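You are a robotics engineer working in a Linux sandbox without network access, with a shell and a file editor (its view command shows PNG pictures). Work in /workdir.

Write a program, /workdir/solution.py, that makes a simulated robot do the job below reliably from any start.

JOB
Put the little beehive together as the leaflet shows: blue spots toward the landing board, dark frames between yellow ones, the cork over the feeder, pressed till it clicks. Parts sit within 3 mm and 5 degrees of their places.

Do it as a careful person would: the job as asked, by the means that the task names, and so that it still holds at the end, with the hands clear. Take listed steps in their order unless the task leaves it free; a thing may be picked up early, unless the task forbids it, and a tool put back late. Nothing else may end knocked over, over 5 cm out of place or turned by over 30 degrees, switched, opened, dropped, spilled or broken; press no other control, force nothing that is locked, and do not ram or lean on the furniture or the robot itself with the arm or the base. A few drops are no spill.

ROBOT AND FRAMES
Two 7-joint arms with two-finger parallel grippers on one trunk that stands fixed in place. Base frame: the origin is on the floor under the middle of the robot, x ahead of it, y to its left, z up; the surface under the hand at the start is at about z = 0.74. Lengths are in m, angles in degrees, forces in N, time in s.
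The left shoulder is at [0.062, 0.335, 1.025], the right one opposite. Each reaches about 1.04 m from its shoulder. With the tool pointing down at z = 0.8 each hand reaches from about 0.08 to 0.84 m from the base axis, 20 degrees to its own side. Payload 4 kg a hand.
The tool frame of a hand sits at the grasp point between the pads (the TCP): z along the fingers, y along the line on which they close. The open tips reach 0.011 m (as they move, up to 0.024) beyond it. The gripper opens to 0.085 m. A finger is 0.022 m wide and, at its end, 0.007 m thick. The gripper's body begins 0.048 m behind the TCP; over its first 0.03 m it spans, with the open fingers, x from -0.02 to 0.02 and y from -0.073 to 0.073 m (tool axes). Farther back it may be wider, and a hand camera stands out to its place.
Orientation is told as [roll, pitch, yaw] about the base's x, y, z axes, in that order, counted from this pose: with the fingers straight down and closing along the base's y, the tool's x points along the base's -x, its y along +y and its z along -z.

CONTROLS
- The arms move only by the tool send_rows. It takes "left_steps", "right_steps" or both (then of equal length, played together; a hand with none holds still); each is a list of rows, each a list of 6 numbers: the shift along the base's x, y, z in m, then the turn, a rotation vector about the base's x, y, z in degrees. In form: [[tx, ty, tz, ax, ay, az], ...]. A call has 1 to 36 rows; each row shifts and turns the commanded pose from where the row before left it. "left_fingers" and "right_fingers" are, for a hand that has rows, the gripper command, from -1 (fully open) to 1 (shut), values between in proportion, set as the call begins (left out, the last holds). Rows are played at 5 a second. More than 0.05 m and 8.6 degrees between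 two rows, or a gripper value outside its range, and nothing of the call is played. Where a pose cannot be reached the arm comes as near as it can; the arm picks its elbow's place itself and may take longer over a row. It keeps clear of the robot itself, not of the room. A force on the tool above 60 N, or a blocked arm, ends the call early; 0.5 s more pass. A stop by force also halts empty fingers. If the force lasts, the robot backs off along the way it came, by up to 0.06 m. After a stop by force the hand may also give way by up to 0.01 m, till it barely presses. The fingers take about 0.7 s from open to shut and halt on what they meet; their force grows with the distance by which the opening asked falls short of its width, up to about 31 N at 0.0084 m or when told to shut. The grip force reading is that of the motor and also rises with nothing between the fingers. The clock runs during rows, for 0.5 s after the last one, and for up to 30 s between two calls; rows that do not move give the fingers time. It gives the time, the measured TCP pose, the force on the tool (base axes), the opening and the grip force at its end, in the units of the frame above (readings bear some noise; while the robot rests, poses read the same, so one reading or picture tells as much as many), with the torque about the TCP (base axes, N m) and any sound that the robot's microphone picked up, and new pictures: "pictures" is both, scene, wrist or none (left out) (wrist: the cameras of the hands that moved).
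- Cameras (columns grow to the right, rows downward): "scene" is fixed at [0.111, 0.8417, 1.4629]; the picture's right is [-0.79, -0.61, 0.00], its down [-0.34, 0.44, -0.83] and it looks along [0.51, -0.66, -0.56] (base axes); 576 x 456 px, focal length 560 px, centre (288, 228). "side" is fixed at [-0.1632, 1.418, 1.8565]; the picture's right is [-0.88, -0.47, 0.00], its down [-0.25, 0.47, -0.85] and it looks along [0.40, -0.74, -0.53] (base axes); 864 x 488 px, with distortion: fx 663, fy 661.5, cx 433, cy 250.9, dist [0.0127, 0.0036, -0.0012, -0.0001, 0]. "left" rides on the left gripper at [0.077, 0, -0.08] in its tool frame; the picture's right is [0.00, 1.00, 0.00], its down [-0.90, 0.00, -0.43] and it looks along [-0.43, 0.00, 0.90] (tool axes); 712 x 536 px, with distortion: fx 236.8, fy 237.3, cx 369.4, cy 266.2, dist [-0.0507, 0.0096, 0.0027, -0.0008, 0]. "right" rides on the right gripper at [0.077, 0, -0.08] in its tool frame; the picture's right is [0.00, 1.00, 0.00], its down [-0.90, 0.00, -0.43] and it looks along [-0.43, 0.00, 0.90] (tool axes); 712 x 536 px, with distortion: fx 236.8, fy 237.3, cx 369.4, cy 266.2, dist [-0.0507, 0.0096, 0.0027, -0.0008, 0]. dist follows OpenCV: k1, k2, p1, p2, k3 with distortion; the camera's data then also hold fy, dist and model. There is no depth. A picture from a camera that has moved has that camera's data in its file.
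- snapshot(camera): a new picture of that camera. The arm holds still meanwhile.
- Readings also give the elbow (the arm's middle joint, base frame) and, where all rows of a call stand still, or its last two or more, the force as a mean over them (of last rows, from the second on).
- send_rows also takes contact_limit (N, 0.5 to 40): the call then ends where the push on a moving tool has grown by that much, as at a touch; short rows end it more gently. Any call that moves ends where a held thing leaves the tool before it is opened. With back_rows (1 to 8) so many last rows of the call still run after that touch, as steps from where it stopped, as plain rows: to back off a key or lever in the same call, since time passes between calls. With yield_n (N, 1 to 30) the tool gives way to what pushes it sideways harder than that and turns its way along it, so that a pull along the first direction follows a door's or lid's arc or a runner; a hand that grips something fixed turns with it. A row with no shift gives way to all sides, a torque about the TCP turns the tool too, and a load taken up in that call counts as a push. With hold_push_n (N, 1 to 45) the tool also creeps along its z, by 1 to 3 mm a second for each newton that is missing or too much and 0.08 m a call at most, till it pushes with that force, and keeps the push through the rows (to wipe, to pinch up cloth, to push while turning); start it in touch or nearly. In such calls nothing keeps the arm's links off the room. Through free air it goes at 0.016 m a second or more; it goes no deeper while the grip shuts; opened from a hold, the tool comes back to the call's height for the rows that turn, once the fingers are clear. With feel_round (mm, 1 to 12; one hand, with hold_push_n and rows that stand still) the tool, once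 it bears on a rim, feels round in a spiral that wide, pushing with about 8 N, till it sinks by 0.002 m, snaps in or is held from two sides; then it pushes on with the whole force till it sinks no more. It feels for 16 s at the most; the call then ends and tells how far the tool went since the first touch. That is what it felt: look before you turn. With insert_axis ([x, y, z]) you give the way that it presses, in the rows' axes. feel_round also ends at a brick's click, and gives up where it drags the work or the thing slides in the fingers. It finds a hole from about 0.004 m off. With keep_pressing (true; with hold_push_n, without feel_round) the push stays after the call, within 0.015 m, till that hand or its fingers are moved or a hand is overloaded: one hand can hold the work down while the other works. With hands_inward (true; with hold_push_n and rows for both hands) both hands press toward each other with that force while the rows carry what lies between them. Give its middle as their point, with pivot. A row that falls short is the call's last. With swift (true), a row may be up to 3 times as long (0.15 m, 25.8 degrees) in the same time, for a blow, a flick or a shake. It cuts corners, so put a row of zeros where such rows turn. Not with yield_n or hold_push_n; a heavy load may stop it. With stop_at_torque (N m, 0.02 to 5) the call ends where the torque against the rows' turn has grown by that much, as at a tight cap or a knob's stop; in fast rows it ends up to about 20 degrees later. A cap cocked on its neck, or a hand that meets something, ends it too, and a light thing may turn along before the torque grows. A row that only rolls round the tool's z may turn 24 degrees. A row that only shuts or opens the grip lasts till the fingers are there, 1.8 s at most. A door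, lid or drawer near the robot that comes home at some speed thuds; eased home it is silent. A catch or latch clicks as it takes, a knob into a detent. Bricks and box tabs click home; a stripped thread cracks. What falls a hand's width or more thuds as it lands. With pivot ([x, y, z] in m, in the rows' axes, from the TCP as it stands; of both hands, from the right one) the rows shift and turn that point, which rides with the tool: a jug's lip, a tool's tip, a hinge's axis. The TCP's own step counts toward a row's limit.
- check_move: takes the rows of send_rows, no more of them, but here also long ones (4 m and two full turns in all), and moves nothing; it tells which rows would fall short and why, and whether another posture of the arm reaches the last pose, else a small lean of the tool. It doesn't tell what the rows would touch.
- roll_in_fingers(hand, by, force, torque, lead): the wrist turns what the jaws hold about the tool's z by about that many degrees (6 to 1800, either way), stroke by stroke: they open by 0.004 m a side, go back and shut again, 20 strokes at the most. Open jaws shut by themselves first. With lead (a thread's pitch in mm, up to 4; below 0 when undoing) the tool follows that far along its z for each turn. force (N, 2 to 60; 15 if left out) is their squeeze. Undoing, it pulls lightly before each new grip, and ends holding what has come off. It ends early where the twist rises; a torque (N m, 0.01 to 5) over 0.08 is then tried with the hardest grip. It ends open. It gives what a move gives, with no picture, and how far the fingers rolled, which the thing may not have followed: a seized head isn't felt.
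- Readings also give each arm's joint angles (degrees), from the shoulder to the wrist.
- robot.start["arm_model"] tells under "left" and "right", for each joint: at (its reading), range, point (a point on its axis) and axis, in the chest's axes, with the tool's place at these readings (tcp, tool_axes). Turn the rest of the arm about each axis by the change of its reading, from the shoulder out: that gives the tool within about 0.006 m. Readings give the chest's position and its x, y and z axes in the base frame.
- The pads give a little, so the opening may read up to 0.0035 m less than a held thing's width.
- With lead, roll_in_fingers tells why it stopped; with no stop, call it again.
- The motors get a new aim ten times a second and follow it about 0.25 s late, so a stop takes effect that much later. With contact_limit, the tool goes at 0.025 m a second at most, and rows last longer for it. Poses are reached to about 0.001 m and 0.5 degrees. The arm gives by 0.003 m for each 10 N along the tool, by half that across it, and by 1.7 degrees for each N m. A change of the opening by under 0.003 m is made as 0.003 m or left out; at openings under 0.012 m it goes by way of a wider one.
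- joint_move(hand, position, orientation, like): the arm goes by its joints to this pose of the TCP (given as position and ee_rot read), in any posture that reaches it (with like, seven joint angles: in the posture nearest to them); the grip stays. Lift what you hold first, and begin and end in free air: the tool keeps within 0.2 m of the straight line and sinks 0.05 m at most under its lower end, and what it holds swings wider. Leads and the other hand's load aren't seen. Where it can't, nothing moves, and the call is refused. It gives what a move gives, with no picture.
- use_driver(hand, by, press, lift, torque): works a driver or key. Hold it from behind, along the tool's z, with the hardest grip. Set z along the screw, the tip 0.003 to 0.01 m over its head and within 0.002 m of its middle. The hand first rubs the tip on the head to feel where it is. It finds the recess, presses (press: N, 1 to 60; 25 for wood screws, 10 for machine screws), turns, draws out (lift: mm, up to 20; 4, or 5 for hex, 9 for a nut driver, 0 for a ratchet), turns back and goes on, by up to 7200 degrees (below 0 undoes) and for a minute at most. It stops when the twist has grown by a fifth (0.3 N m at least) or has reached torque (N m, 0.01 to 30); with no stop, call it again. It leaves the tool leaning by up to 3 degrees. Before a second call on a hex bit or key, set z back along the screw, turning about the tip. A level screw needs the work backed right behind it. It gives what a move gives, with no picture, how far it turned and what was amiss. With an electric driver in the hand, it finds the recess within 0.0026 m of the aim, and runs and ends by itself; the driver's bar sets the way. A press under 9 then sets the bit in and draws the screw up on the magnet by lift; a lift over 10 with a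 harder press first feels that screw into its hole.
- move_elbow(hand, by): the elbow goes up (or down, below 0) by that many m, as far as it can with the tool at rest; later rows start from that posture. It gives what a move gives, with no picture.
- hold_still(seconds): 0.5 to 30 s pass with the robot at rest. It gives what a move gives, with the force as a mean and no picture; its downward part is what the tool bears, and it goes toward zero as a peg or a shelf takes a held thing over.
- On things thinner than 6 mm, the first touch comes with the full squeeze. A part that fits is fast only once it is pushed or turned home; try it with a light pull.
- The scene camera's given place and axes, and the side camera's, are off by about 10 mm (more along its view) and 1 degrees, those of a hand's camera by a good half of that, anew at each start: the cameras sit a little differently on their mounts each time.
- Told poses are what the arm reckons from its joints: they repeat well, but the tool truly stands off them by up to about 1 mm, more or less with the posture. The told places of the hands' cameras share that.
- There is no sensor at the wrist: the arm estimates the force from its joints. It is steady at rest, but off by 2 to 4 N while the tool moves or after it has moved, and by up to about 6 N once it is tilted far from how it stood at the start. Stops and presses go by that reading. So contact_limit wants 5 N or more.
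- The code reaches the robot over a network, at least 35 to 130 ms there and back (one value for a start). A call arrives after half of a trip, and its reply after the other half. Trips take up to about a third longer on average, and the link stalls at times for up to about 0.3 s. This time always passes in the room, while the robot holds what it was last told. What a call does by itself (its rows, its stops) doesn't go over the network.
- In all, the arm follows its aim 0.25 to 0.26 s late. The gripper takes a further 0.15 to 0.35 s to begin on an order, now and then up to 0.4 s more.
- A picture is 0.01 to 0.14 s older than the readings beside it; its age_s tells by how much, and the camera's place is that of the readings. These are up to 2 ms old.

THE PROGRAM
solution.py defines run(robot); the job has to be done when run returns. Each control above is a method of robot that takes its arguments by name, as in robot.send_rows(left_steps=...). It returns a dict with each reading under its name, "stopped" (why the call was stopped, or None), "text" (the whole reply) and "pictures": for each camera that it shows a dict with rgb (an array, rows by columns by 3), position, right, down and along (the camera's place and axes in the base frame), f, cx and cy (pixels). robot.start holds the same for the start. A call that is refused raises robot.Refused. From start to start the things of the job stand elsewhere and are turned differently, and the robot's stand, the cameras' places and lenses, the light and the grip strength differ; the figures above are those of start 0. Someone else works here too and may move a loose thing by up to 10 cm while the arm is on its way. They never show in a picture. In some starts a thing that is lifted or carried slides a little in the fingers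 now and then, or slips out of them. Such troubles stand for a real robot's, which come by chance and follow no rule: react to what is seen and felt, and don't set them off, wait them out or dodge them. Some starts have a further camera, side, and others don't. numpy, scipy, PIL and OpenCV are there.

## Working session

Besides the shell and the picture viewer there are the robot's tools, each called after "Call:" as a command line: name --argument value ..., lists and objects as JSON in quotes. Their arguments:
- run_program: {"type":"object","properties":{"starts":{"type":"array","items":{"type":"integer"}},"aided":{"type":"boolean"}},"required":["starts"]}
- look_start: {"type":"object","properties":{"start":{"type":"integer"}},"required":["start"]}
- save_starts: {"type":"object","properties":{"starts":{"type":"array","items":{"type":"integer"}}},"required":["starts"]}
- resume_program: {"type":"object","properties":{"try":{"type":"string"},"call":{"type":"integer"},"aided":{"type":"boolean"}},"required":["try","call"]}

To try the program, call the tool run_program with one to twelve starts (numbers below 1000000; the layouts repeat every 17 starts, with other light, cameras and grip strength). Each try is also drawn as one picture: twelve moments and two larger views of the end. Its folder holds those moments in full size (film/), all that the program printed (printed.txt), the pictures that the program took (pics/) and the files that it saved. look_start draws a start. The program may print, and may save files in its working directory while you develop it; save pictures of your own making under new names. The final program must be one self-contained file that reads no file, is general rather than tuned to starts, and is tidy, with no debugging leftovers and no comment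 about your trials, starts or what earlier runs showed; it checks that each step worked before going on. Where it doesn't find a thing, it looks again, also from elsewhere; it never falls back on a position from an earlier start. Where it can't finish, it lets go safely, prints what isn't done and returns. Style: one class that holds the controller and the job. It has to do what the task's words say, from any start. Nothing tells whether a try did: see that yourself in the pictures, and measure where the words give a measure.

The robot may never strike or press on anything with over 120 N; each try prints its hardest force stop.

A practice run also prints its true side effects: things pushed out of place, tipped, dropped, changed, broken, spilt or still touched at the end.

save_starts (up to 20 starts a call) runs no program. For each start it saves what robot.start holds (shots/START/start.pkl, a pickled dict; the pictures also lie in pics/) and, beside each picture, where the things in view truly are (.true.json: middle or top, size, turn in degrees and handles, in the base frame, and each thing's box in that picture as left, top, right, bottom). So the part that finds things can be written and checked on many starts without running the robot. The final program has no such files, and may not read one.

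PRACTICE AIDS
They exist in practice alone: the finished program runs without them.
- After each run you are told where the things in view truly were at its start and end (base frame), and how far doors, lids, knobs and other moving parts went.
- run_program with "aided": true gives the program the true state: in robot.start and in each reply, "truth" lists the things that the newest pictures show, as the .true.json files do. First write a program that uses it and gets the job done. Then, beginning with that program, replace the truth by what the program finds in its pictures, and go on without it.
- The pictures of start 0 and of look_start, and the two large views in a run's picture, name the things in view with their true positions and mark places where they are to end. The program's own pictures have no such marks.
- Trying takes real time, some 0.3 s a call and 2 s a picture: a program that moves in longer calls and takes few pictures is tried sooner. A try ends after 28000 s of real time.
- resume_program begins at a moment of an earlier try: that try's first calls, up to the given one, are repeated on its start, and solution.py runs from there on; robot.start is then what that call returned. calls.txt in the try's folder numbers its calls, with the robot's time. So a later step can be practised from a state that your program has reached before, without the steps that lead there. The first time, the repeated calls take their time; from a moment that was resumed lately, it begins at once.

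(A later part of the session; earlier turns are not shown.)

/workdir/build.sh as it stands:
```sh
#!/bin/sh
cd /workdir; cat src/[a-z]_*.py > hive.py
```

```bash
cd /workdir; sed -n 290,314p src/a_head.py; sed -n 1,175p src/b_vision.py
```

```text
def cells(points):
    """Row and column in the map of the table."""
    found = np.round((points[..., :2] - MAP_CORNER) / MAP_CELL).astype(int).clip(0, np.array(MAP_SIZE) - 1)
    return found[..., 0], found[..., 1]


def project(picture, points):
    """Pixels of points given in the base frame, and which of them are in the picture."""
    local = (points - picture.eye[:3, 3]) @ picture.eye[:3, :3]
    x, y = local[:, :2].T / np.maximum(local[:, 2], MM)
    lens = picture.lens
    k1, k2, p1, p2 = lens['dist'][:4]
    square = np.minimum(x * x + y * y, 6)
    scale = 1 + k1 * square + k2 * square ** 2
    u = lens['f'] * (x * scale + 2 * p1 * x * y + p2 * (square + 2 * x * x)) + lens['cx']
    v = lens['fy'] * (y * scale + p1 * (square + 2 * y * y) + 2 * p2 * x * y) + lens['cy']
    rows, columns = lens['rgb'].shape[:2]
    within = (local[:, 2] > 0.02) & (square < 3.6) & (u > 6) & (u < columns - 7) & (v > 6) & (v < rows - 7)
    return np.c_[u, v], within


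def sample(image, pixels):
    pixels = pixels.astype(np.float32)
    return cv2.remap(image, pixels[..., 0], pixels[..., 1], cv2.INTER_LINEAR)


def tints(rgb):
    """log(red / green), log(blue / green) and log(brightness) of each pixel."""
    red, green, blue = np.log(cv2.GaussianBlur(rgb.astype(np.float32), (0, 0), 0.7) + 4).transpose(2, 0, 1)
    return np.dstack([red - green, blue - green, green])


def shape_of(name):
    return SHAPES[name.rstrip(' 12')]


def nearest_turn(name, pose, other):
    """Of the poses in which a part looks the same, the one nearest to another."""
    turns = (0, 180) if name == 'body' else shape_of(name).turns
    return min((pose @ pose_of(yaw=turn) for turn in turns), key=lambda turned: apart(turned, other)[1])


def spread(*values):
    """Three lengths in mm and three angles in degrees, as m and radians."""
    return np.r_[np.array(values[:3]) * MM, np.radians(values[3:])]


# How far a part may be off: the moves that are tried through, how many of them are followed up,
# and what is left to the fit.
RESTING = Record(moves=spread(7, 7, 0, 0, 0, 4), starts=3, slack=spread(5, 5, 0.3, 0.05, 0.05, 3))
SOUGHT = Record(moves=spread(13, 13, 0, 0, 0, 5), starts=1, slack=RESTING.slack)
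UNSURE = Record(moves=spread(14, 14, 8, 0, 0, 5), starts=1, slack=spread(8, 8, 6, 1.5, 1.5, 4))
SEATED = Record(moves=spread(6, 6, 5, 0, 0, 3), starts=4, slack=spread(5, 5, 4, 1.5, 1.5, 3))
GRIPPED = Record(moves=spread(6, 0, 6, 0, 4, 0), starts=12, slack=spread(3, 0.5, 2, 0.7, 1.5, 0.7))

LOOSE_PARTS = ('floor', 'roof', 'slide', 'body', 'cover', 'cork')
INSERTS = ('feeder', 'excluder', 'honey frame 1', 'honey frame 2', 'brood frame 1', 'brood frame 2')
RAIL_HEIGHT = 76 * MM
BLUE_SPOTS = np.array([(-105, 0, 48), (-72, 64, 48), (-72, -64, 48)]) * MM

# Views over each hand's half of the table: x, y outward from the middle, z, pitch and turn of the wrist.
SURVEY_VIEWS = ((0.48, 0.30, 1.00, -15, -100), (0.52, 0.12, 1.00, 20, -100), (0.54, 0.22, 1.05, 15, 0),
                (0.48, 0.12, 0.98, -15, 100), (0.52, 0.32, 1.00, 20, 100))

# The leaflet: each part, what it goes on or into, its place there, and from where it comes in (mm).
STEPS = [Record(name=name, base=base, place=pose_of(*np.array(place) * MM), entry=np.array(entry) * MM)
         for name, base, place, entry in (
             ('slide', 'floor', (0, 0, 5), (0, -134, 2.5)),
             ('body', 'floor', (0, 0, 27), (0, 0, 14)),
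             ('feeder', 'body', (72, 0, 74), (0, 0, 104)),
             ('excluder', 'body', (44.5, 0, 74), (0, 0, 104)),
             ('honey frame 1', 'body', (-74, 0, 74), (0, 0, 106)),
             ('honey frame 2', 'body', (22, 0, 74), (0, 0, 106)),
             ('brood frame 1', 'body', (-42, 0, 74), (0, 0, 106)),
             ('brood frame 2', 'body', (-10, 0, 74), (0, 0, 106)),
             ('cover', 'body', (0, 0, 97), (0, 0, 14)),
             ('cork', 'cover', (72, 0, 6.3), (0, 0, 18)),
             ('roof', 'cover', (0, 0, -2), (0, 0, 42)))]
LEANS = (0, -14, 14, -27, 27, -40, 40)
BERTH = 12 * MM
HOVER = 35 * MM
PLAY = 7 * MM
# Where a part that catches on its way down is tried next.
SIDESTEPS = [pose_of(x * MM, y * MM) for x, y in (
    (0, 1.2), (0, -1.2), (1.5, 0), (-1.5, 0), (0, 2.4), (0, -2.4), (2, 1.5), (-2, -1.5), (2, -1.5), (-2, 1.5),
    (0, 3.6), (0, -3.6), (3.5, 0), (-3.5, 0))]


@cache
def grips_of(name):
    """The ways to hold a part, each with the hand's pose and its bulk in the part's frame."""
    model, grips = shape_of(name), []
    for (x, y, tip, yaw, width, opening, cost), flip, lean in product(model.holds, (0, 180), LEANS):
        at = pose_of(x * MM, y * MM, (tip + 11 * abs(np.sin(np.radians(lean)))) * MM, 0, lean, yaw + flip)
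        at = at @ pose_of(z=tip_depth(width * MM))
        wide, narrow = (carry(at, shell(hand_boxes(gap), 9 * MM)) for gap in (opening * MM, width * MM + PLAY))
        if not inside(narrow, model.boxes, 0.5 * MM).any():
            grips.append(Record(at=at, width=width * MM, opening=opening * MM, wide=wide, narrow=narrow,
                                cost=cost + (lean / 22) ** 2))
    return grips


class Dropped(RuntimeError):
    pass


class HiveBuilder:
    """The controller and the job."""

    def __init__(self, robot):
        self.robot = robot
        self.reading = robot.start
        self.table = TABLE_HEIGHT
        self.bare_table = np.ones(MAP_SIZE, bool)
        self.poses = {}
        self.hive = ['floor']
        self.load = None
        self.heard = ''
        self.rack_places = []
        self.aims = {hand: self.hand_pose(hand) for hand in HANDS}
        self.mounts, self.table_tints = {}, {}
        for hand in HANDS:
            lens = robot.start['pictures'][hand]
            eye = pose_of(*lens['position'])
            eye[:3, :3] = Rotation.from_matrix(np.array([lens['right'], lens['down'], lens['along']]).T).as_matrix()
            self.mounts[hand] = inverse(self.hand_pose(hand)) @ eye
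            self.table_tints[hand] = self.table_tint(self.picture_from(hand, lens))

    # Pictures

    def picture_from(self, hand, lens):
        at = self.hand_pose(hand)
        return Record(hand=hand, at=at, eye=at @ self.mounts[hand], gap=self.gap(hand), lens=lens, colours={},
                      image=cv2.GaussianBlur(lens['rgb'].astype(np.float32), (0, 0), 0.6), tints=tints(lens['rgb']))

    def photograph(self, hand):
        return self.picture_from(hand, self.robot.snapshot(camera=hand)['pictures'][hand])

    def in_view(self, picture, points, poses):
        """Which points are in the picture, with neither the gripper nor one of the given parts in front?"""
        seen = project(picture, points)[1]
        screens = [(picture.at, hand_boxes(picture.gap)[:-3] + [-2 * MM, 2 * MM])]
        for pose, boxes in screens + [(pose, shape_of(name).boxes) for name, pose in poses.items()]:
            back = inverse(pose)
            seen[seen] = ~hidden(carry(back, points[seen]), carry(back, picture.eye[:3, 3]), boxes)
        return seen

    def table_tint(self, picture):
        """The commonest colour on the table in front of the robot."""
        points = grid(np.arange(0.35, 0.85, 0.005), np.arange(-0.4, 0.5, 0.005), [self.table])
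        pixels = project(picture, points[self.in_view(picture, points, {})])[0]
        found = sample(picture.tints, pixels[None])[0]
        found = found[(found[:, 2] > np.percentile(found[:, 2], 25)) & (found[:, 0] < 0.1)]
        tries = found[::max(1, len(found) // 300)]
        alike = (abs(found[None] - tries[:, None]) < [0.03, 0.04, 0.25]).all(-1)
        return np.median(found[alike[alike.sum(1).argmax()]], axis=0)

    def likeness(self, picture, colour):
        """From 0 to 1, how well each pixel fits a colour."""
        if colour not in picture.colours:
            middle, tolerance = COLOURS[colour]
            off = (((picture.tints - self.table_tints[picture.hand] - middle) / tolerance) ** 2).sum(-1)
            picture.colours[colour] = (1 / (1 + (off / 1.6) ** 3)).astype(np.float32)
        return picture.colours[colour]

    def colour_match(self, picture, name, pose):
        model = shape_of(name)
        points = carry(pose, model.spots)
        seen = self.in_view(picture, points, {**self.poses, name: pose})
        if not seen.any():
            return 0.0
        pixels = np.round(project(picture, points[seen])[0]).astype(int)
        fits = [self.likeness(picture, colour)[v, u] for colour, (u, v) in zip(model.colours[seen], pixels)]
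        return np.average(fits, weights=model.weights[seen])

    def colour_guesses(self, picture, name, around, radii):
        """The likeliest upright poses of a part in a region, by the colours of its top faces."""
        model, cell = shape_of(name), 3.5 * MM
        yaws = np.arange(0, 360 // len(model.turns), 5)
        spots = np.r_[model.spots, model.rim]
        colours = [*model.colours] + [model.colours[0]] * len(model.rim)
        weights = np.r_[model.weights, [-0.4 / len(model.rim)] * len(model.rim)].astype(np.float32)
        border = int(np.hypot(*spots[:, :2].T).max() / cell) + 2
        xs, ys = (middle + cell * np.arange(-int(radius / cell) - border, int(radius / cell) + border + 1)
                  for middle, radius in zip(around, radii))
        covered = np.zeros(picture.image.shape[:2], np.uint8)
        for box in hand_boxes(picture.gap)[:-3]:
            pixels, within = project(picture, carry(picture.at, shell(box[None], 0.01)))
            if within.any():
                cv2.fillConvexPoly(covered, cv2.convexHull(pixels[within].astype(np.int32)), 1)
        layers = {}
        for height, colour in set(zip(spots[:, 2], colours)):
            pixels, within = project(picture, grid(xs, ys, [around[2] + height]))
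            layer = sample(np.where(covered, np.float32(0.3), self.likeness(picture, colour)),
                           pixels.reshape(len(xs), len(ys), 2))
            layers[height, colour] = np.where(within.reshape(layer.shape), layer, np.float32(0.3))
        rows, columns = len(xs) - 2 * border, len(ys) - 2 * border
        scores = np.zeros((len(yaws), rows, columns), np.float32)
        for score, yaw in zip(scores, yaws):
```

```bash
cd /workdir; cat src/c_move.py src/d_look.py
```

```text
    # Moving

    def hand_pose(self, hand):
        return pose_of(*self.reading[hand + '_position'], *self.reading[hand + '_ee_rot'])

    def gap(self, hand):
        return self.reading[hand + '_finger_gap']

    def send(self, hand, rows, gap=None, aim=None, **options):
        """Play rows that lead to an aim, if it is known. Returns why they were stopped, if they were."""
        if gap is not None:
            options[hand + '_fingers'] = float(np.clip(1 - 2 * gap / FULL_OPENING, -1, 1))
        for first in range(0, len(rows), 36):
            self.reading = self.robot.send_rows(**{hand + '_steps': rows[first:first + 36]}, **options)
            self.heard += str(self.reading.get('heard', ''))
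            if self.reading['stopped']:
                break
        # The arm scatters about its aim, so the aim is drawn only part of the way to where the hand is.
        at = self.hand_pose(hand)
        exact = aim is not None and not self.reading['stopped'] and apart(aim, at)[0] < 4 * MM
        self.aims[hand] = aim @ nudge(0.2 * step_of(inverse(aim) @ at)) if exact else at
        if self.load and self.load.hand == hand:
            self.poses[self.load.name] = at @ self.load.grip
            if self.gap(hand) < self.load.width - 4 * MM or 'held thing left' in (self.reading['stopped'] or ''):
                name, self.load = self.load.name, None
                raise Dropped(f'the {name} left the fingers')
        return self.reading['stopped']

    def fingers(self, hand, gap):
        self.send(hand, [STILL] * 3, gap, self.aims[hand])

    def follow(self, hand, poses, gap=None, **options):
        poses = [self.aims[hand], *poses]
        rows = [[*map(float, after[:3, 3] - before[:3, 3]),
                 *map(float, Rotation.from_matrix(after[:3, :3] @ before[:3, :3].T).as_rotvec(degrees=True))]
                for before, after in zip(poses, poses[1:])]
        return self.send(hand, rows + [STILL], gap, poses[-1], **options)

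    def line_to(self, hand, goal, stride):
        start, end = numbers_of(self.hand_pose(hand)), numbers_of(goal)
        end[5] = start[5] + wrapped(end[5] - start[5])
        return between(start, end, stride)

    def move(self, hand, goal, stride=0.025):
        """A straight move through free air."""
        stopped = self.follow(hand, self.line_to(hand, goal, stride))
        if stopped:
            raise RuntimeError(stopped)

    def feel(self, hand, goal, force=8, stride=2 * MM):
        """A slow, straight move that ends at a touch."""
        for _ in range(4):
            before = self.hand_pose(hand)
            way = (goal - before)[:3, 3]
            shares = np.linspace(1, 0, int(np.linalg.norm(way) / stride) + 2)[1:]
            self.follow(hand, [shifted(goal, -way * share) for share in shares], contact_limit=force)
            if apart(before, self.hand_pose(hand))[0] < 1.5 * MM or apart(goal, self.hand_pose(hand))[0] < 4.5 * MM:
                return

    def part_heights(self, names, margin=0.0):
        """A map of how high these parts stand above the table, each grown sideways by a margin."""
        heights = np.zeros(MAP_SIZE, np.float32)
        growth = np.outer([1, 1, 0], [-margin, margin])
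        corners = [carry(self.poses[name], grid(*box + growth)) for name in names for box in shape_of(name).boxes]
        for box in sorted(corners, key=lambda box: box[:, 2].max()):
            cv2.fillConvexPoly(heights, cv2.convexHull(np.int32(cells(box)[::-1]).T.copy()), box[:, 2].max() - self.table)
        return heights

    def ground(self, without=(), margin=0.0):
        """A map of the height of all obstacles. Beyond what was seen as table, a steep bank is assumed."""
        bank = cv2.distanceTransform((~self.bare_table).astype(np.uint8), cv2.DIST_L2, 3) * MAP_CELL
        bank[:cells(np.array([0.55, 0]))[0]] = 0
        heights = self.part_heights([name for name in self.poses if name not in without], margin)
        return self.table + np.maximum(heights, np.minimum(1.8 * bank, 0.28))

    @staticmethod
    def clear(poses, points, ground):
        for pose in poses:
            placed = carry(pose, points)
            if (placed[:, 2] < ground[cells(placed)]).any():
                return False
        return True

    def bulk(self, hand, gap):
        """Points all over a hand and what it holds, in the hand's frame."""
        points = shell(hand_boxes(gap), 12 * MM)
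        if self.load and self.load.hand == hand:
            points = np.r_[points, carry(self.load.grip, shape_of(self.load.name).shell)]
        return points

    def route(self, hand, goal, gap):
        """Waypoints to a pose: up, across and down, if need be by way of a place where the wrist turns with ease."""
        start, end = numbers_of(self.hand_pose(hand)), numbers_of(goal)
        ground = self.ground([self.load.name] if self.load else [], BERTH) + BERTH
        points = self.bulk(hand, max(gap, self.gap(hand)))
        outward = (start[:2] + end[:2]) / 2 - SHOULDERS[hand][:2]
        middle = SHOULDERS[hand][:2] + 0.47 * outward / np.linalg.norm(outward)

        def above(numbers, height):
            while height > numbers[2] and not np.isfinite(strain(hand, pose_of(*numbers[:2], height, *numbers[3:]))[0]):
                height -= 0.01
            return np.r_[numbers[:2], max(height, numbers[2]), numbers[3:]]

        ways = []
        for turn in (end[5] - start[5] + extra for extra in (-360, 0, 360)):
            if abs(turn) < 330:
                last = np.r_[end[:5], start[5] + turn]
                ways.append((abs(turn) / 1000, [start, start, last, last]))
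                for height in np.arange(min(start[2], end[2]) + 0.02, 1.14, 0.02):
                    up, down = above(start, height), above(last, height)
                    cost = abs(turn) / 1000 + max(height - start[2], 0) + max(height - end[2], 0) + 0.01
                    ways.append((cost, [start, up, down, last]))
                    ways.append((cost + 0.3, [start, up, np.r_[middle, height, start[3:]],
                                              np.r_[middle, height, last[3:]], down, last]))
        for _, way in sorted(ways, key=lambda entry: entry[0]):
            across = [pose for one, other in zip(way[1:-2], way[2:-1]) for pose in between(one, other, 0.02)]
            strains = strain(hand, across)
            out_of_reach = np.isinf(strains) & np.logical_or.accumulate(np.isfinite(strains))
            if np.isfinite(strains[-1]) and not out_of_reach.any() and self.clear(across, points, ground):
                return way
        return None

    def travel(self, hand, goal, gap=None):
        """Bring a hand, with what it holds, to a pose over the obstacles."""
        way = self.route(hand, goal, gap or 0)
        if way is None:
            raise RuntimeError(f'no way for the {hand} hand')
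        stride = 0.025 if self.load else 0.042
        poses = [pose for one, other in zip(way, way[1:]) if (one != other).any() for pose in between(one, other, stride)]
        stopped = self.follow(hand, poses, gap)
        if stopped:
            raise RuntimeError(stopped)

    def go(self, hand, goal, gap=None):
        """Travel, after the other hand has made way."""
        self.park(HANDS[hand == 'left'])
        self.travel(hand, goal, gap)

    def park(self, hand, afresh=False):
        """Put a hand out of the way at its own side; afresh, with the arm's posture set anew."""
        side = 1 if hand == 'left' else -1
        home = pose_of(0.36, side * 0.56, 1.1, yaw=180 + side * 37)
        if afresh:
            numbers = numbers_of(home).tolist()
            self.reading = self.robot.joint_move(hand=hand, position=numbers[:3], orientation=numbers[3:],
                                                 like=posture(hand, home)[0].tolist())
            self.aims[hand] = self.hand_pose(hand)
        elif apart(self.hand_pose(hand), home)[0] > 0.02:
            self.travel(hand, home)

    # Keeping track

    def relocate(self, name, pose):
        """Note a part's new pose. The parts of the hive move as one."""
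        change = pose @ inverse(self.poses[name])
        for other in self.hive if name in self.hive else [name]:
            self.poses[other] = change @ self.poses[other]

    def sight(self, picture, name):
        """A resting part's measurement: where it was, or else where it may have been pushed to."""
        pose = self.poses[name]
        fit = self.measure(picture, name, pose, RESTING)
        if fit.grade < 0.7 and fit.seen > 0.3:
            for other in self.search(picture, name, pose[:3, 3], (0.12, 0.12), SOUGHT)[:1]:
                if other.grade > max(0.72, fit.grade + 0.2):
                    fit = other
        fit.pose = nearest_turn(name, level(fit.pose, pose[2, 3]), pose)
        return fit

    def measure_load(self, picture):
        """Note how the held part lies in the fingers. Small ones show so little that only a clear slide counts."""
        name, pose = self.load.name, self.poses[self.load.name]
        if name in INSERTS or name == 'cork':
            fit = self.refine([picture], name, pose, picture.at, GRIPPED.slack)
            if fit.grade > 0.6 and (abs(step_of(inverse(pose) @ fit.pose)) < spread(2.2, 2.2, 3, 4, 4, 4)).all():
                self.load.measured = True
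                return
        fit = self.measure(picture, name, pose, GRIPPED, picture.at)
        self.load.measured = fit.grade > 0.55
        if self.load.measured:
            self.poses[name], self.load.grip = fit.pose, inverse(picture.at) @ fit.pose

    def look(self, hand, name):
        """Take a picture; measure the held thing and the named part in it, and note what else has moved."""
        picture = self.photograph(hand)
        if self.load:
            self.measure_load(picture)
        for other in LOOSE_PARTS:
            if other != name and other not in self.hive and not (self.load and self.load.name == other):
                fit = self.sight(picture, other)
                if fit.grade > 0.8 and fit.seen > 0.5 and apart(fit.pose, self.poses[other])[0] > 8 * MM:
                    self.relocate(other, fit.pose)
        fit = self.sight(picture, name)
        fit.good = fit.grade > 0.65 and fit.seen > 0.35
        if fit.good:
            self.relocate(name, fit.pose)
        return fit

    def vantages(self, hand, name, near, gap):
        """Poses of a hand, turned like the given one, from which a part is seen well: the best, then others."""
        model = shape_of(name)
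        points, lengthwise = carry(self.poses[name], model.edges), abs(model.tangents[:, 0]) > 0.7
        held = [self.load.name] if self.load else []
        ground, bulk = self.ground(held, BERTH) + BERTH, self.bulk(hand, gap)
        poses = [shifted(near, offset) for offset in grid(*[np.linspace(-0.18, 0.18, 9)] * 2, (0, 0.04, 0.08, 0.13))]
        rated = []
        for at, effort in zip(poses, strain(hand, poses)):
            if np.isfinite(effort) and self.clear([at], bulk, ground):
                view = Record(at=at, eye=at @ self.mounts[hand], gap=gap, lens=self.robot.start['pictures'][hand])
                seen = self.in_view(view, points, {**self.poses, **{other: at @ self.load.grip for other in held}})
                share = seen.mean() + min(seen[lengthwise].mean(), seen[~lengthwise].mean())
                distance = np.linalg.norm(points - view.eye[:3, 3], axis=1).mean()
                rated.append((distance / 0.12 + apart(at, near)[0] / 0.15 + 0.2 * effort - 2.5 * share, at))
        chosen = []
        for _, at in sorted(rated, key=lambda entry: entry[0]):
            if all(apart(at, other)[0] > 0.07 for other in chosen):
                chosen.append(at)
        return chosen[:3]

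    def observe(self, hand, name, near, gap=None):
        """Measure a part from near a pose of the hand, from several places if need be."""
        for at in self.vantages(hand, name, near, gap or self.gap(hand)):
            self.go(hand, at, gap)
            if self.look(hand, name).good:
                return
        raise RuntimeError(f'the {name} is not where it was')

    def pictures_around(self, spot, first_bearing):
        """Pictures of a spot from four sides."""
        pictures = []
        for bearing in np.radians(first_bearing + np.arange(0, 360, 90)):
            eye = spot + [0.12 * np.cos(bearing), 0.12 * np.sin(bearing), 0.24]
            options = []
            for hand, yaw, pitch in product(HANDS, range(0, 360, 30), (-30, -15, 0, 15, 30)):
                at = pose_of(pitch=pitch, yaw=yaw)
                at = shifted(at, eye - (at @ self.mounts[hand])[:3, 3])
                right, down, along = (spot - eye) @ (at @ self.mounts[hand])[:3, :3]
                askew = np.hypot(right, down + 0.3 * along) / max(along, 0.01)
                effort = strain(hand, at)[0] + 2 * apart(self.hand_pose(hand), at)[0]
                options.append((6 * askew + effort + apart(self.hand_pose(hand), at)[1] / 200, hand, at))
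            cost, hand, at = min(options, key=lambda option: option[0])
            if np.isfinite(cost):
                self.go(hand, at, FULL_OPENING)
                pictures.append(self.photograph(hand))
        return pictures
```

```bash
cd /workdir; cat src/e_handle.py src/f_room.py src/g_job.py src/z_tail.py
```

```text
    # Choosing how to handle a part

    def passage(self, name, pose, entry=(0, 0, 0)):
        """A part's poses from a place out into the free air."""
        entry = shifted(pose, pose[:3, :3] @ entry)
        points = carry(entry, shape_of(name).shell)
        rise = (self.ground([name], BERTH)[cells(points)] - points[:, 2]).max() + BERTH
        return np.array([pose, entry, raised(entry, max(rise, 0) + 2 * MM)])

    def strains(self, name, passages):
        """For each passage, hand and grip: the worst strain on the arm."""
        poses = passages[:, :, None] @ np.array([grip.at for grip in grips_of(name)])
        return np.stack([strain(hand, poses).reshape(poses.shape[:3]).max(1) for hand in HANDS], 1)

    def costs(self, name, passage, taking):
        """For each hand and grip: the cost of taking or leaving a part by a passage; infinite if it can't be done."""
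        tight, roomy = self.ground([name], -1.5 * MM), self.ground([name], 5 * MM)
        room = []
        for grip in grips_of(name):
            bulk = grip.wide if taking else grip.narrow
            room.append(0 if self.clear(passage, bulk, roomy) else 2 if self.clear(passage, bulk, tight) else np.inf)
        return self.strains(name, passage[None])[0] + room

    def plan(self, name, start, end):
        """The cheapest hand and grip for taking a part from one passage to another."""
        turns = np.array([pose_of(yaw=turn) for turn in shape_of(name).turns])
        costs = np.array([self.costs(name, end @ turn, False) for turn in turns])
        costs = costs + self.costs(name, start, True) + [grip.cost for grip in grips_of(name)]
        for turn, turn_costs in zip(turns, costs):
            turn_costs += apart(start[0], end[0] @ turn)[1] / 200
        _, hand, grip = np.unravel_index(costs.argmin(), costs.shape)
        return Record(cost=costs.min(), hand=HANDS[hand], grip=grips_of(name)[grip])

    def free_places(self, name, reserved):
        """Poses at which a part can be put down for a while."""
        others = [other for other in self.poses if other != name]
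        if name in INSERTS:
            taken = [self.poses[other] for other in others if other in INSERTS]
            return [place for place in self.rack_places if all(apart(place, pose)[0] > 0.035 for pose in taken)]
        free = self.bare_table & (self.part_heights(others) == 0) & ~reserved
        room = cv2.distanceTransform(free.astype(np.uint8), cv2.DIST_L2, 3) * MAP_CELL
        places = []
        for yaw in range(0, 360 // len(shape_of(name).turns), 15):
            footprint = carry(pose_of(yaw=yaw), self.footprint(name))[:, :2]
            middles = grid(np.arange(0.3, 0.8, 0.02), np.arange(-0.6, 0.75, 0.02))
            margins = room[cells(middles[:, None] + footprint)].min(1)
            places += [pose_of(x, y, self.table, yaw=yaw) for x, y in middles[margins > (0.045 if name == 'cork' else 0.025)]]
        return places

    @staticmethod
    def footprint(name):
        flat = shape_of(name).boxes * [[1], [1], [0]]
        return np.concatenate([grid(*(np.linspace(low, high, int((high - low) / 0.02) + 2) for low, high in box[:2]), [0])
                               for box in flat])

    def stopover(self, name, end, reserved):
        """The best free place for a part on its way to a passage, with the cost of both moves."""
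        start = self.passage(name, self.poses[name])
        places = self.free_places(name, reserved)
        if not places:
            return Record(cost=np.inf)
        grips = [grip.cost for grip in grips_of(name)]
        there = self.strains(name, np.array([[place, raised(place, 0.08)] for place in places])) + grips
        ends = np.min([self.strains(name, (end @ pose_of(yaw=turn))[None]) for turn in shape_of(name).turns], axis=0)
        ways = np.array([apart(place, start[0])[0] / 0.2 for place in places])
        rough = (there + self.strains(name, start[None])).min((1, 2)) + (there + ends).min((1, 2)) + ways
        options = []
        for k in np.argsort(rough)[:6]:
            passage = self.passage(name, places[k])
            cost = self.plan(name, start, passage).cost + self.plan(name, passage, end).cost + ways[k]
            options.append(Record(cost=cost, place=places[k]))
        return min(options, key=lambda option: option.cost)

    # Taking and leaving

    def reach_for(self, name, end):
        """Bring the open fingers down onto a part, for a grip that also serves at the end of its way."""
        for _ in range(3):
            expected = self.poses[name]
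            plan = self.plan(name, self.passage(name, expected), end)
            if np.isinf(plan.cost):
                raise RuntimeError(f'there is no grip for the {name}')
            hand, grip = plan.hand, plan.grip
            self.observe(hand, name, raised(expected @ grip.at, HOVER), grip.opening)
            hover = raised(self.poses[name] @ grip.at, HOVER)
            if apart(expected, self.poses[name])[0] < 0.012 and apart(self.hand_pose(hand), hover)[0] > 0.012:
                self.go(hand, hover)
                self.look(hand, name)
            if apart(expected, self.poses[name])[0] < 0.012:
                break
        else:
            raise RuntimeError(f'the {name} does not stay put')
        goal = self.poses[name] @ grip.at
        self.move(hand, raised(goal, HOVER - 0.01), 0.012)
        self.feel(hand, goal)
        if apart(self.hand_pose(hand), goal)[0] > 3 * MM:
            self.move(hand, raised(goal, HOVER))
            raise RuntimeError(f'the fingers met something at the {name}')
        return hand, grip

    def take(self, name, end):
        hand, grip = self.reach_for(name, end)
        self.fingers(hand, 0)
        if abs(self.gap(hand) - grip.width) > 3.5 * MM:
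            self.fingers(hand, grip.opening)
            self.move(hand, raised(self.hand_pose(hand), HOVER))
            raise RuntimeError(f'the fingers missed the {name}')
        if name in self.hive:
            self.hive.remove(name)
        self.load = Record(name=name, hand=hand, grip=inverse(grip.at), width=self.gap(hand), measured=False)
        self.move(hand, self.passage(name, self.poses[name])[2] @ grip.at, 0.012)

    def holding_at(self, pose):
        """The hand's pose that puts the held part at a pose."""
        return pose @ inverse(self.load.grip)

    def easiest(self, passage):
        """Of the turns that leave the held part looking the same, the best for a passage."""
        bulk, ground = shell(hand_boxes(self.load.width + PLAY), 9 * MM), self.ground([self.load.name], -1.5 * MM)

        def cost(turn):
            poses = self.holding_at(passage @ turn)
            if not self.clear(poses, bulk, ground):
                return np.inf
            return strain(self.load.hand, poses).max() + apart(self.hand_pose(self.load.hand), poses[0])[1] / 200

        return min((pose_of(yaw=turn) for turn in shape_of(self.load.name).turns), key=cost)

    def lower(self, place):
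        """Lower the held part, stepping aside where it catches. Returns how far above a place it comes to rest."""
        hand, aim, lowest = self.load.hand, place, np.inf
        while True:
            self.feel(hand, self.holding_at(raised(aim, -3 * MM)), 5, 1.25 * MM)
            high = self.poses[self.load.name][2, 3] - place[2, 3]
            if high < lowest - 4 * MM:
                lowest, trials = high, [aim @ sidestep for sidestep in SIDESTEPS]
            if high < 2.8 * MM or not trials:
                return high
            aim = trials.pop(0)
            self.move(hand, self.holding_at(raised(aim, high + 2.5 * MM)))

    def release(self):
        load, self.load = self.load, None
        self.fingers(load.hand, load.width + PLAY)
        self.move(load.hand, raised(self.hand_pose(load.hand), HOVER), 0.012)

    def put_down(self, place):
        """Leave the held part at a free place."""
        name, hand = self.load.name, self.load.hand
        place = place @ self.easiest(self.passage(name, place))
        self.go(hand, self.holding_at(self.passage(name, place)[2]))
        self.look(hand, 'rack')
        above = self.holding_at(self.passage(name, place)[2])
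        self.move(hand, above, 0.012)
        if self.lower(place) > 4 * MM:
            self.move(hand, above, 0.012)
            raise RuntimeError(f'the place for the {name} is not free')
        self.release()
        self.poses[name] = place

    def set_aside(self, name, place):
        if not self.load:
            self.take(name, self.passage(name, place))
        self.put_down(place)

    # Making room

    def distances(self, taken):
        """A map of how far it is to the nearest of the marked cells."""
        return cv2.distanceTransform((~taken).astype(np.uint8), cv2.DIST_L2, 5) * MAP_CELL

    def best_site(self):
        """Where to build: the floor's pose, the parts that are in the way, and the ground that it takes."""
        floor = self.poses['floor']
        moves = grid(*[np.arange(-8, 9) * 0.015] * 2, (0, -10, 10, -20, 20, -28, 28, -45, 45))
        stays = ~moves.any(1)

        def placed(points, share):
            turns = np.exp(1j * np.radians(numbers_of(floor)[5] + share * moves[:, 2:]))
            flat = (floor[:2, 3] + share * moves[:, :2]) @ [[1], [1j]] + turns * (points[:, :2] @ [1, 1j])
            return np.dstack([flat.real, flat.imag])

        sweep = cells(np.hstack([placed(self.footprint('floor'), share) for share in (0.35, 0.7, 1)]))
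        runway = cells(placed(self.footprint('slide') + STEPS[0].entry, 1))
        margins = np.where(stays, 5 * MM, 16 * MM)

        def blocked(taken, by_slide=False):
            distances = self.distances(taken)
            now = distances[cells(carry(floor, self.footprint('floor')))].min()
            swept = ~stays & (distances[sweep].min(1) < np.minimum(margins, max(now - 3 * MM, MM)))
            return swept if by_slide else swept | (distances[runway].min(1) < margins)

        blockers = {name: blocked(self.part_heights([name]) > 0, name == 'slide') for name in LOOSE_PARTS[1:]}
        ends = placed(np.array([(-0.075, 0), (0.075, 0)]), 1)
        reach = np.min([np.linalg.norm(ends - SHOULDERS[hand][:2], axis=2) for hand in HANDS], axis=0).max(1)
        costs = (2 * ~stays + np.hypot(*moves[:, :2].T) / 0.04 + abs(moves[:, 2]) / 12 + 3 * sum(blockers.values())
                 + (np.maximum(reach - 0.62, 0) / 0.025) ** 2)
        costs[blocked(~self.bare_table | (self.part_heights(['rack']) > 0))] = np.inf
        best = costs.argmin()
        if np.isinf(costs[best]):
            raise RuntimeError('there is no room for the slide to go in')
        reserved = np.zeros(MAP_SIZE, bool)
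        for rows, columns in (sweep, runway):
            reserved[rows[best], columns[best]] = True
        return Record(pose=shifted(floor @ pose_of(yaw=moves[best, 2]), [*moves[best, :2], 0]), stays=stays[best],
                      blockers=[name for name in blockers if blockers[name][best]], reserved=reserved)

    def drag_floor(self, goal):
        """Press on the floor and draw it to a pose. Small circles on the way let it follow a turn."""
        hand, grip = self.reach_for('floor', self.passage('floor', goal))
        self.feel(hand, raised(self.hand_pose(hand), -5 * MM))
        start = self.poses['floor'] @ grip.at
        way, turn = (goal @ grip.at - start)[:2, 3], wrapped(numbers_of(goal)[5] - numbers_of(self.poses['floor'])[5])
        count = np.arange(33)
        radii = min(abs(turn), 10) * MM * np.minimum(1, np.minimum(count, count[::-1]) / 3)
        path = np.outer(count / 32, way) + radii[:, None] * np.c_[np.cos(count * np.pi / 4), np.sin(count * np.pi / 4)]
        rows = [[x, y, 0, 0, 0, 1.12 * turn / 32] for x, y in np.diff(path, axis=0).tolist()]
        self.send(hand, [STILL] * 3 + rows, hold_push_n=11)
        self.move(hand, raised(self.hand_pose(hand), HOVER), 0.012)
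        self.poses['floor'] = goal
        self.observe(hand, 'floor', self.hand_pose(hand))

    def make_room(self):
        """Clear the way by which the slide comes in, and bring the floor well within reach."""
        for _ in range(8):
            site = self.best_site()
            if site.blockers:
                name = site.blockers[0]
                end = site.pose @ inverse(self.poses['floor']) @ self.passage(name, raised(self.poses['floor'], 0.12))
                stopover = self.stopover(name, end, site.reserved)
                if np.isinf(stopover.cost):
                    raise RuntimeError(f'there is no other place for the {name}')
                self.set_aside(name, stopover.place)
            elif not site.stays:
                self.drag_floor(site.pose)
            else:
                return

    # The job

    def way_in(self, step):
        return self.passage(step.name, self.poses[step.base] @ step.place, step.entry)

    def fetch(self, step):
        """Take a step's part, by way of a stopover where no one grip does for the whole way."""
        name, end = step.name, self.way_in(step)
        direct = self.plan(name, self.passage(name, self.poses[name]), end).cost
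        if direct > 7:
            stopover = self.stopover(name, end, np.zeros(MAP_SIZE, bool))
            if stopover.cost + 4 < direct:
                self.set_aside(name, stopover.place)
        self.take(name, end)

    def line_up(self, step):
        """Bring the held part to where it goes in. Returns its place."""
        hand, turn = self.load.hand, self.easiest(self.way_in(step))
        self.observe(hand, step.base, self.holding_at(self.way_in(step)[2] @ turn))
        self.go(hand, self.holding_at(self.way_in(step)[2] @ turn))
        self.look(hand, step.base)
        if not self.load.measured:
            raise RuntimeError(f'the {step.name} is not seen in the fingers')
        place, entry, _ = self.way_in(step) @ turn
        self.move(hand, self.holding_at(entry), 0.012)
        return place

    def push_in(self, step, place):
        """Push the held slide into its slot; a short way first, to see that it does not push the floor along."""
        hand, entry, floor = self.load.hand, self.hand_pose(self.load.hand), self.poses['floor']
        self.feel(hand, self.holding_at(place @ pose_of(0, -0.105, 2.5 * MM)), 12)
        self.look(hand, 'floor')
        if apart(floor, self.poses['floor'])[0] < 8 * MM:
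            place = self.poses['floor'] @ step.place
            self.feel(hand, self.holding_at(place @ pose_of(0, 2 * MM, 1.5 * MM)), 12, 3 * MM)
        if apart(self.poses[step.name], place)[0] > 6 * MM:
            self.move(hand, entry, 0.008)
            raise RuntimeError('the slide does not go in')

    def seat(self, step, place):
        """Lower the held part onto its place."""
        hand, entry = self.load.hand, self.hand_pose(self.load.hand)
        if self.lower(place) > 8 * MM:
            self.move(hand, entry, 0.008)
            raise RuntimeError(f'the {step.name} does not sink home')

    def press(self, place):
        """Press the cork with shut fingers until it clicks. Returns the hand that did."""
        top = carry(place, np.array([0, 0, shape_of('cork').boxes[:, 2].max()]))
        options = []
        for hand, yaw, lean in product(HANDS, range(0, 360, 30), (0, 8, 16)):
            at = pose_of(*top, 0, lean, yaw) @ pose_of(z=tip_depth(0))
            distance, angle = apart(self.hand_pose(hand), at)
            options.append((strain(hand, raised(at, HOVER))[0] + lean / 6 + 2 * distance + angle / 200, hand, at))
        _, hand, at = min(options, key=lambda option: option[0])
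        self.go(hand, raised(at, HOVER), 0)
        self.feel(hand, raised(at, -2 * MM))
        for force in (26, 34, 42):
            if 'snap' not in self.heard:
                self.send(hand, [STILL] * 7, hold_push_n=force, insert_axis=[0, 0, -1])
        self.move(hand, raised(at, HOVER), 0.012)
        if 'snap' not in self.heard:
            raise RuntimeError('the cork does not click')
        return hand

    def check(self, hand, step, place):
        """Measure a part that was just left, from two sides, against what it was put on."""
        name, pictures = step.name, []
        self.poses[name] = place
        for at in self.vantages(hand, name, self.hand_pose(hand), self.gap(hand)):
            self.go(hand, at)
            pictures.append(self.photograph(hand))
            if len(pictures) < 2:
                continue
            base = self.compare(pictures, step.base, RESTING)
            fit = self.compare(pictures, name, SEATED)
            base_seen = base.grade > 0.7 and base.seen > 0.3
            if base_seen:
                self.relocate(step.base, level(base.pose, self.poses[step.base][2, 3]))
            goal = nearest_turn(name, self.poses[step.base] @ step.place, fit.pose)
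            self.note(name, fit, goal, base)
            distance, angle = apart(goal, fit.pose)
            if fit.grade > 0.6 and distance < (3 if base_seen else 4) * MM and (angle < 4 or name == 'cork'):
                self.poses[name] = level(fit.pose, goal[2, 3])
                self.hive.append(name)
                return
        raise RuntimeError(f'the {name} is not in its place')

    def note(self, *a):
        pass

    def install(self, step):
        if not self.load:
            if step.name == 'slide':
                self.make_room()
            self.fetch(step)
        hand, place = self.load.hand, self.line_up(step)
        if step.name == 'slide':
            self.push_in(step, place)
        else:
            self.heard = ''
            self.seat(step, place)
        self.release()
        self.poses[step.name] = place
        if step.name == 'cork':
            hand = self.press(place)
        self.check(hand, step, place)

    def attempt(self, step):
        for _ in range(3):
            try:
                return self.install(step)
            except Dropped as trouble:
                print(trouble)
                self.poses[step.name] = level(self.poses[step.name], self.table + RAIL_HEIGHT * (step.name in INSERTS))
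        raise RuntimeError('too many tries')

    def assemble(self):
        self.survey()
        for step in STEPS:
            self.attempt(step)
        for hand in HANDS:
            self.park(hand)


def run(robot):
    HiveBuilder(robot).assemble()
```

```bash
cd /workdir; cat devrun.py sol_full.py solution.py lg.sh dev.py t_fake.py
```

```text
import pickle,time,traceback
from hive import *
import hive
from dev import tposes
np.set_printoptions(precision=4,suppress=True,linewidth=220)
def nums(p): n=numbers_of(p); return '[%.1f %.1f %.1f | %.1f %.1f %.1f]'%(*(n[:3]*1e3),*n[3:])
def log(*a):
    with open('log.txt','a') as f: print(*a,file=f)
class Dev(HiveBuilder):
    npic=0; truth=None
    def photograph(s,hand):
        r=s.robot.snapshot(camera=hand); p=s.picture_from(hand,r['pictures'][hand])
        s.npic+=1
        if r.get('truth'): s.truth=tposes(r['truth']); s.raw=r['truth']
        pickle.dump(dict(hand=hand,lens=p.lens,reading={k:v for k,v in s.reading.items() if k not in('pictures','truth','arm_model')},truth=r.get('truth'),
             state={k:getattr(s,k) for k in('poses','mounts','table','table_tints','hive','load')}),open('p%03d.pkl'%s.npic,'wb'))
        log('PIC',s.npic,hand,nums(p.at),'t',s.reading['t'])
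        return p
    def send(s,hand,rows,gap=None,aim=None,**o):
        try: return super().send(hand,rows,gap,aim,**o)
        finally:
            r=s.reading; snd=r.get('heard')
            log('  send',hand[0],len(rows),gap,o or '',nums(s.hand_pose(hand)),'F',r[hand+'_force'],'g',r[hand+'_finger_gap'],'J',np.round(r[hand+'_joint angles']).astype(int).tolist(),(r['stopped'] or '')[:90],snd or '')
    def terr(s,name,pose):
        if not s.truth: return ''
        c=[t for k,t in s.truth.items() if k.rstrip(' 12')==name.rstrip(' 12')]
        if not c: return ''
        t=nearest_turn(name,min(c,key=lambda t:apart(t,pose)[0]),pose)
        return 'err '+nums(inverse(t)@pose)
    def look(s,hand,name):
        old=dict(s.poses); f=super().look(hand,name)
        log('  look',name,'g %.2f s %.2f'%(f.grade,f.seen),'chg',nums(inverse(old[name])@f.pose),s.terr(name,f.pose))
        if s.load: n=s.load.name; log('  held',n,s.load.measured,'chg',nums(inverse(old[n])@s.poses[n]),s.terr(n,s.poses[n]))
        for k in old:
            if k!=name and apart(old[k],s.poses[k])[0]>.006: log('  MOVED',k,nums(old[k]),nums(s.poses[k]),s.terr(k,s.poses[k]))
        return f
    def note(s,name,fit,goal,base): log('  CHECK',name,'g %.2f s %.2f'%(fit.grade,fit.seen),nums(inverse(goal)@fit.pose),'base g %.2f s %.2f'%(base.grade,base.seen),s.terr(name,fit.pose))
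    def mark(s,tag):
        log('=== %s  (call %d)'%(tag,s.robot.n))
        pickle.dump({k:v for k,v in s.__dict__.items() if k!='robot'},open('state%03d.pkl'%s.robot.n,'wb'))
    def install(s,step):
        s.mark('INSTALL '+step.name)
        try: super().install(step)
        except RuntimeError as e: log('!!! TROUBLE',e); s.mark('after trouble'); raise
    def take(s,name,end):
        p=s.plan(name,s.passage(name,s.poses[name]),end); log('== take',name,p.hand,'cost %.1f'%p.cost,nums(p.grip.at)); super().take(name,end)
    def best_site(s):
        r=super().best_site(); log('SITE',nums(r.pose),r.stays,r.blockers); return r
    def lower(s,place): h=super().lower(place); log('  LOWER high %.1f'%(h*1e3)); return h
    def study(s,pics):
        m=super().study(pics); log('missing',m,'table',s.table)
        pickle.dump({k:getattr(s,k) for k in('poses','mounts','table','bare_table','rack_places')},open('world.pkl','wb')); return m

class Counted:
    def __init__(s,robot,start=None,n=0): s.r=robot; s.n=n; s.start=start or robot.start; s.Refused=robot.Refused
    def __getattr__(s,k):
        f=getattr(s.r,k)
        def call(**a): s.n+=1; return f(**a)
        return call
def fresh(robot):
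    pickle.dump(robot.start,open('start.pkl','wb')); return Dev(Counted(robot))
def resumed(robot,run,call):
    start=pickle.load(open(f'/workdir/runs/{run}/start.pkl','rb')); pickle.dump(start,open('start.pkl','wb'))
    b=Dev(Counted(robot,start,call)); b.__dict__.update(pickle.load(open(f'/workdir/runs/{run}/state{call:03d}.pkl','rb'))); return b
import sys; sys.path.insert(0,'/workdir')
from devrun import *
def run(robot):
    try: fresh(robot).assemble()
    except Exception: log(traceback.format_exc())
import sys; sys.path.insert(0,'/workdir')
from devrun import *
def run(robot):
    call=int([l for l in open('/workdir/runs/020_start28/log.txt') if 'INSTALL feeder' in l][0].split('call')[1][:-2])
    b=resumed(robot,'020_start28',call)
    old=b.measure
    def measure(picture,name,guess,doubt,pivot=None):
        if doubt is GRIPPED and name in INSERTS: return Record(pose=guess,grade=1,seen=1)
        return old(picture,name,guess,doubt,pivot)
    Dev.measure=lambda s,*a: measure(*a)
    def probe(place,hand,dx,dy,top,bot):
        at=lambda z: b.holding_at(place@pose_of(dx*MM,dy*MM,z*MM))
        b.move(hand,at(top),.005)
        st=b.follow(hand,[at(z) for z in np.arange(top,bot-.1,-1)],contact_limit=5)
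        r=numbers_of(inverse(place)@b.poses[b.load.name]); 
        log('PROBE',b.load.name,dx,dy,'HIT' if st else 'free',(r[:3]*1e3).round(1),r[3:].round(1),b.reading[hand+'_force'],b.reading[hand+'_torque'])
        b.move(hand,at(top),.005); return bool(st)
    try:
        for st in STEPS[2:5]:
            b.fetch(st); hand=b.load.hand; place=b.line_up(st); lim={}
            for tag,top,bot in (('rail',72,61),('wall',34,24)):
                for sg in (1,-1):
                    for d in (1,2,3,4,6):
                        if probe(place,hand,0,sg*d,top,bot): break
                        if tag=='wall' and d>=3: break
                b.move(hand,b.holding_at(raised(place,top*MM)),.005); b.photograph(hand); log([(t['centre'],t['tilt']) for t in b.raw if NMi(t,st.name,b)])
                b.feel(hand,b.holding_at(raised(place,(35 if tag=='rail' else 12)*MM)))
            for sg in (1,-1):
                for d in (1.5,3,4.5):
                    if probe(place,hand,sg*d,0,11,0): break
            b.move(hand,b.holding_at(raised(place,.012)),.005)
            b.lower(place); b.release(); b.check(hand,st,place)
    except Exception: log(traceback.format_exc())
def NMi(t,n,b): return np.linalg.norm(np.array(t['centre'])[:2]-b.poses[n][:2,3])<.01 and t['name']!='hive body'
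#!/bin/sh
grep -v "  send\|^PIC" /workdir/runs/$1/log.txt | grep -v "^  File\|^    " | cut -c1-${2:-150}
from hive import *
import hive,pickle,glob,os
from lib0 import load,truth
np.set_printoptions(precision=3,suppress=True,linewidth=200)
NM={'hive floor':'floor','floor slide':'slide','hive body':'body','hive feeder':'feeder','queen excluder':'excluder','honey frame':'honey frame','brood frame':'brood frame','inner cover':'cover','feed cork':'cork','hive roof':'roof'}
INS=('feeder','excluder','honey frame','brood frame')
def tposes(T):
    out={}
    for t in sorted(T,key=lambda t:-t['centre'][1]):
        if t['name'] not in NM: continue
        k=NM[t['name']]; P=pose_of(*t['centre'][:2],t['foot_top_z'][0],yaw=t['yaw'])
        if k=='floor': P=P@pose_of(.0185)
        if k=='slide': P=P@pose_of(0,.0236)
        if k in INS: P=raised(P,.068 if 'frame' in k else .066)
        if 'frame' in k: k+=' 2' if k+' 1' in out else ' 1'
        out[k]=P
    return out
def start_truth(n):
    P=tposes(truth(n)); f=P['feeder']; P['rack']=pose_of(f[0,3],f[1,3]-.063,.74,yaw=-90); return P
def overlay(b,pic,poses,scale=2):
    im=cv2.resize((255*(pic.lens['rgb'][...,::-1]/255.)**.8).astype(np.uint8),None,fx=scale,fy=scale,interpolation=cv2.INTER_CUBIC)
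    old=b.poses; b.poses=dict(poses)
    for n,p in poses.items():
        e=b.edge_matches(pic,n,p,p,2)
        if e is None: continue
        for u,f,er in zip(e.pixels,e.found,e.errors):
            col=(0,0,255) if not f else (0,255,0) if abs(er)<.8 else (255,0,255)
            cv2.circle(im,tuple(np.round(((u+.5)*scale-.5)*16).astype(int)),14,col,-1,cv2.LINE_AA,4)
    b.poses=old
    return np.ascontiguousarray(im[::-1,::-1])
def montage(ims,cols,name):
    h,w=ims[0].shape[:2]; ims=[cv2.resize(i,(w,h)) for i in ims]
    while len(ims)%cols: ims.append(np.zeros_like(ims[0]))
    cv2.imwrite(name,np.vstack([np.hstack(ims[i:i+cols]) for i in range(0,len(ims),cols)]))
def reload_pic(run,i):
    b=HiveBuilder(Record(start=pickle.load(open(f'runs/{run}/start.pkl','rb'))))
    d=pickle.load(open(f'runs/{run}/p{i:03d}.pkl','rb')); b.reading=d['reading']; b.__dict__.update(d['state'])
    return b,b.picture_from(d['hand'],d['lens']),(tposes(d['truth']) if d['truth'] else None)
def ortho(p,pose,us,vs,fn,gamma=.6):
    U,V=np.meshgrid(us,vs); pts=carry(pose,np.stack([np.broadcast_to(c,U.shape).ravel() for c in fn(U,V)],1)*MM)
    px=project(p,pts)[0].reshape(*U.shape,2).astype(np.float32)
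    im=cv2.remap(p.lens['rgb'],px[...,0],px[...,1],cv2.INTER_CUBIC)
    return np.ascontiguousarray((255*(im[...,::-1]/255.)**gamma).astype(np.uint8))
def reload_state(run,call):
    b=HiveBuilder(Record(start=pickle.load(open(f'runs/{run}/start.pkl','rb'))))
    b.__dict__.update(pickle.load(open(f'runs/{run}/state{call:03d}.pkl','rb'))); return b
from t_lay import *
import time,sys,traceback
from devrun import nums
class Fake(HiveBuilder):
    dist=0; calls=0; worst=0; verbose=False
    def __init__(s,b):
        s.__dict__.update(b.__dict__); s.reading=dict(s.reading); s.events=[]
        for h in HANDS: s.setp(h,pose_of(0.36,(1 if h=='left' else -1)*0.56,1.1,yaw=180+(1 if h=='left' else -1)*37))
    def setp(s,h,P):
        n=numbers_of(P); s.reading[h+'_position']=n[:3]; s.reading[h+'_ee_rot']=n[3:]; s.aims[h]=P
    def send(s,hand,rows,gap=None,aim=None,**o):
        s.calls+=1; s.dist+=len(rows)*.2+.5
        if gap is not None: s.reading[hand+'_finger_gap']=gap if gap>0 else getattr(s,'w',0)
        if aim is not None:
            s.setp(hand,aim); st=strain(hand,aim)[0]
            if st>s.worst: s.worst=st
            if np.isinf(st): s.events.append('unreach '+hand+nums(aim))
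        if s.load and s.load.hand==hand: s.poses[s.load.name]=s.hand_pose(hand)@s.load.grip
        s.heard='snap'
    def reach_for(s,name,end):
        h,g=super().reach_for(name,end); s.w=g.width; s.events.append('%s:%s%d'%(name[:2],h[0],abs(numbers_of(g.at)[4]))); return h,g
    def photograph(s,hand): return None
    def look(s,hand,name):
        if s.load: s.load.measured=True
        return Record(good=True)
    def compare(s,p,name,d): return Record(pose=s.poses[name],grade=1,seen=1)
def trial(b,label):
    f=Fake(b); t=time.time()
    try:
        for st in STEPS: f.install(st)
        for h in HANDS: f.park(h)
        r='ok'
    except Exception as e: r='FAIL %s at %s %s'%(e,st.name,[x.name for x in traceback.extract_tb(e.__traceback__)][2:])
    print(label,r,'t%.0f cpu%.0f worst%.1f'%(f.dist,time.time()-t,f.worst),' '.join(f.events),flush=True); return f
if __name__=='__main__':
    for n in map(int,sys.argv[1:]):
        b=truth_world(n); b.bare_table[:]=False; b.bare_table[cells(np.array([.25,0]))[0]:cells(np.array([.9,0]))[0],cells(np.array([0,-.62]))[1]:cells(np.array([0,.75]))[1]]=True
        trial(b,n)
```

View /workdir/start0/pics/000_scene.png

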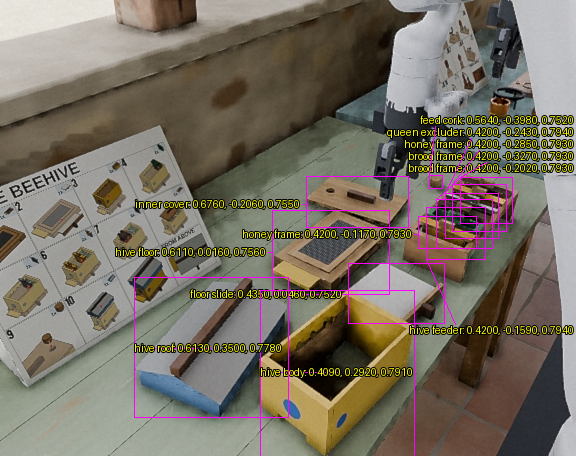

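```bash
cd /workdir; ./build.sh; cp sol_full.py solution.py; timeout 200 python t_fake.py 3 8 2>&1 | cut -c1-250
```

```text
3 ok t517 cpu36 worst1.1 sl:r0 co:r0 fl:l0 sl:r0 bo:l0 fe:l0 ex:l0 ho:l0 ho:l14 br:l0 br:r13 co:r14 co:r27 ro:l0
8 ok t494 cpu32 worst1.1 sl:l0 fl:l0 sl:l0 bo:l0 fe:l0 ex:l0 ho:l0 ho:l0 br:l0 br:l0 co:r14 co:l27 co:l0 ro:l0
```

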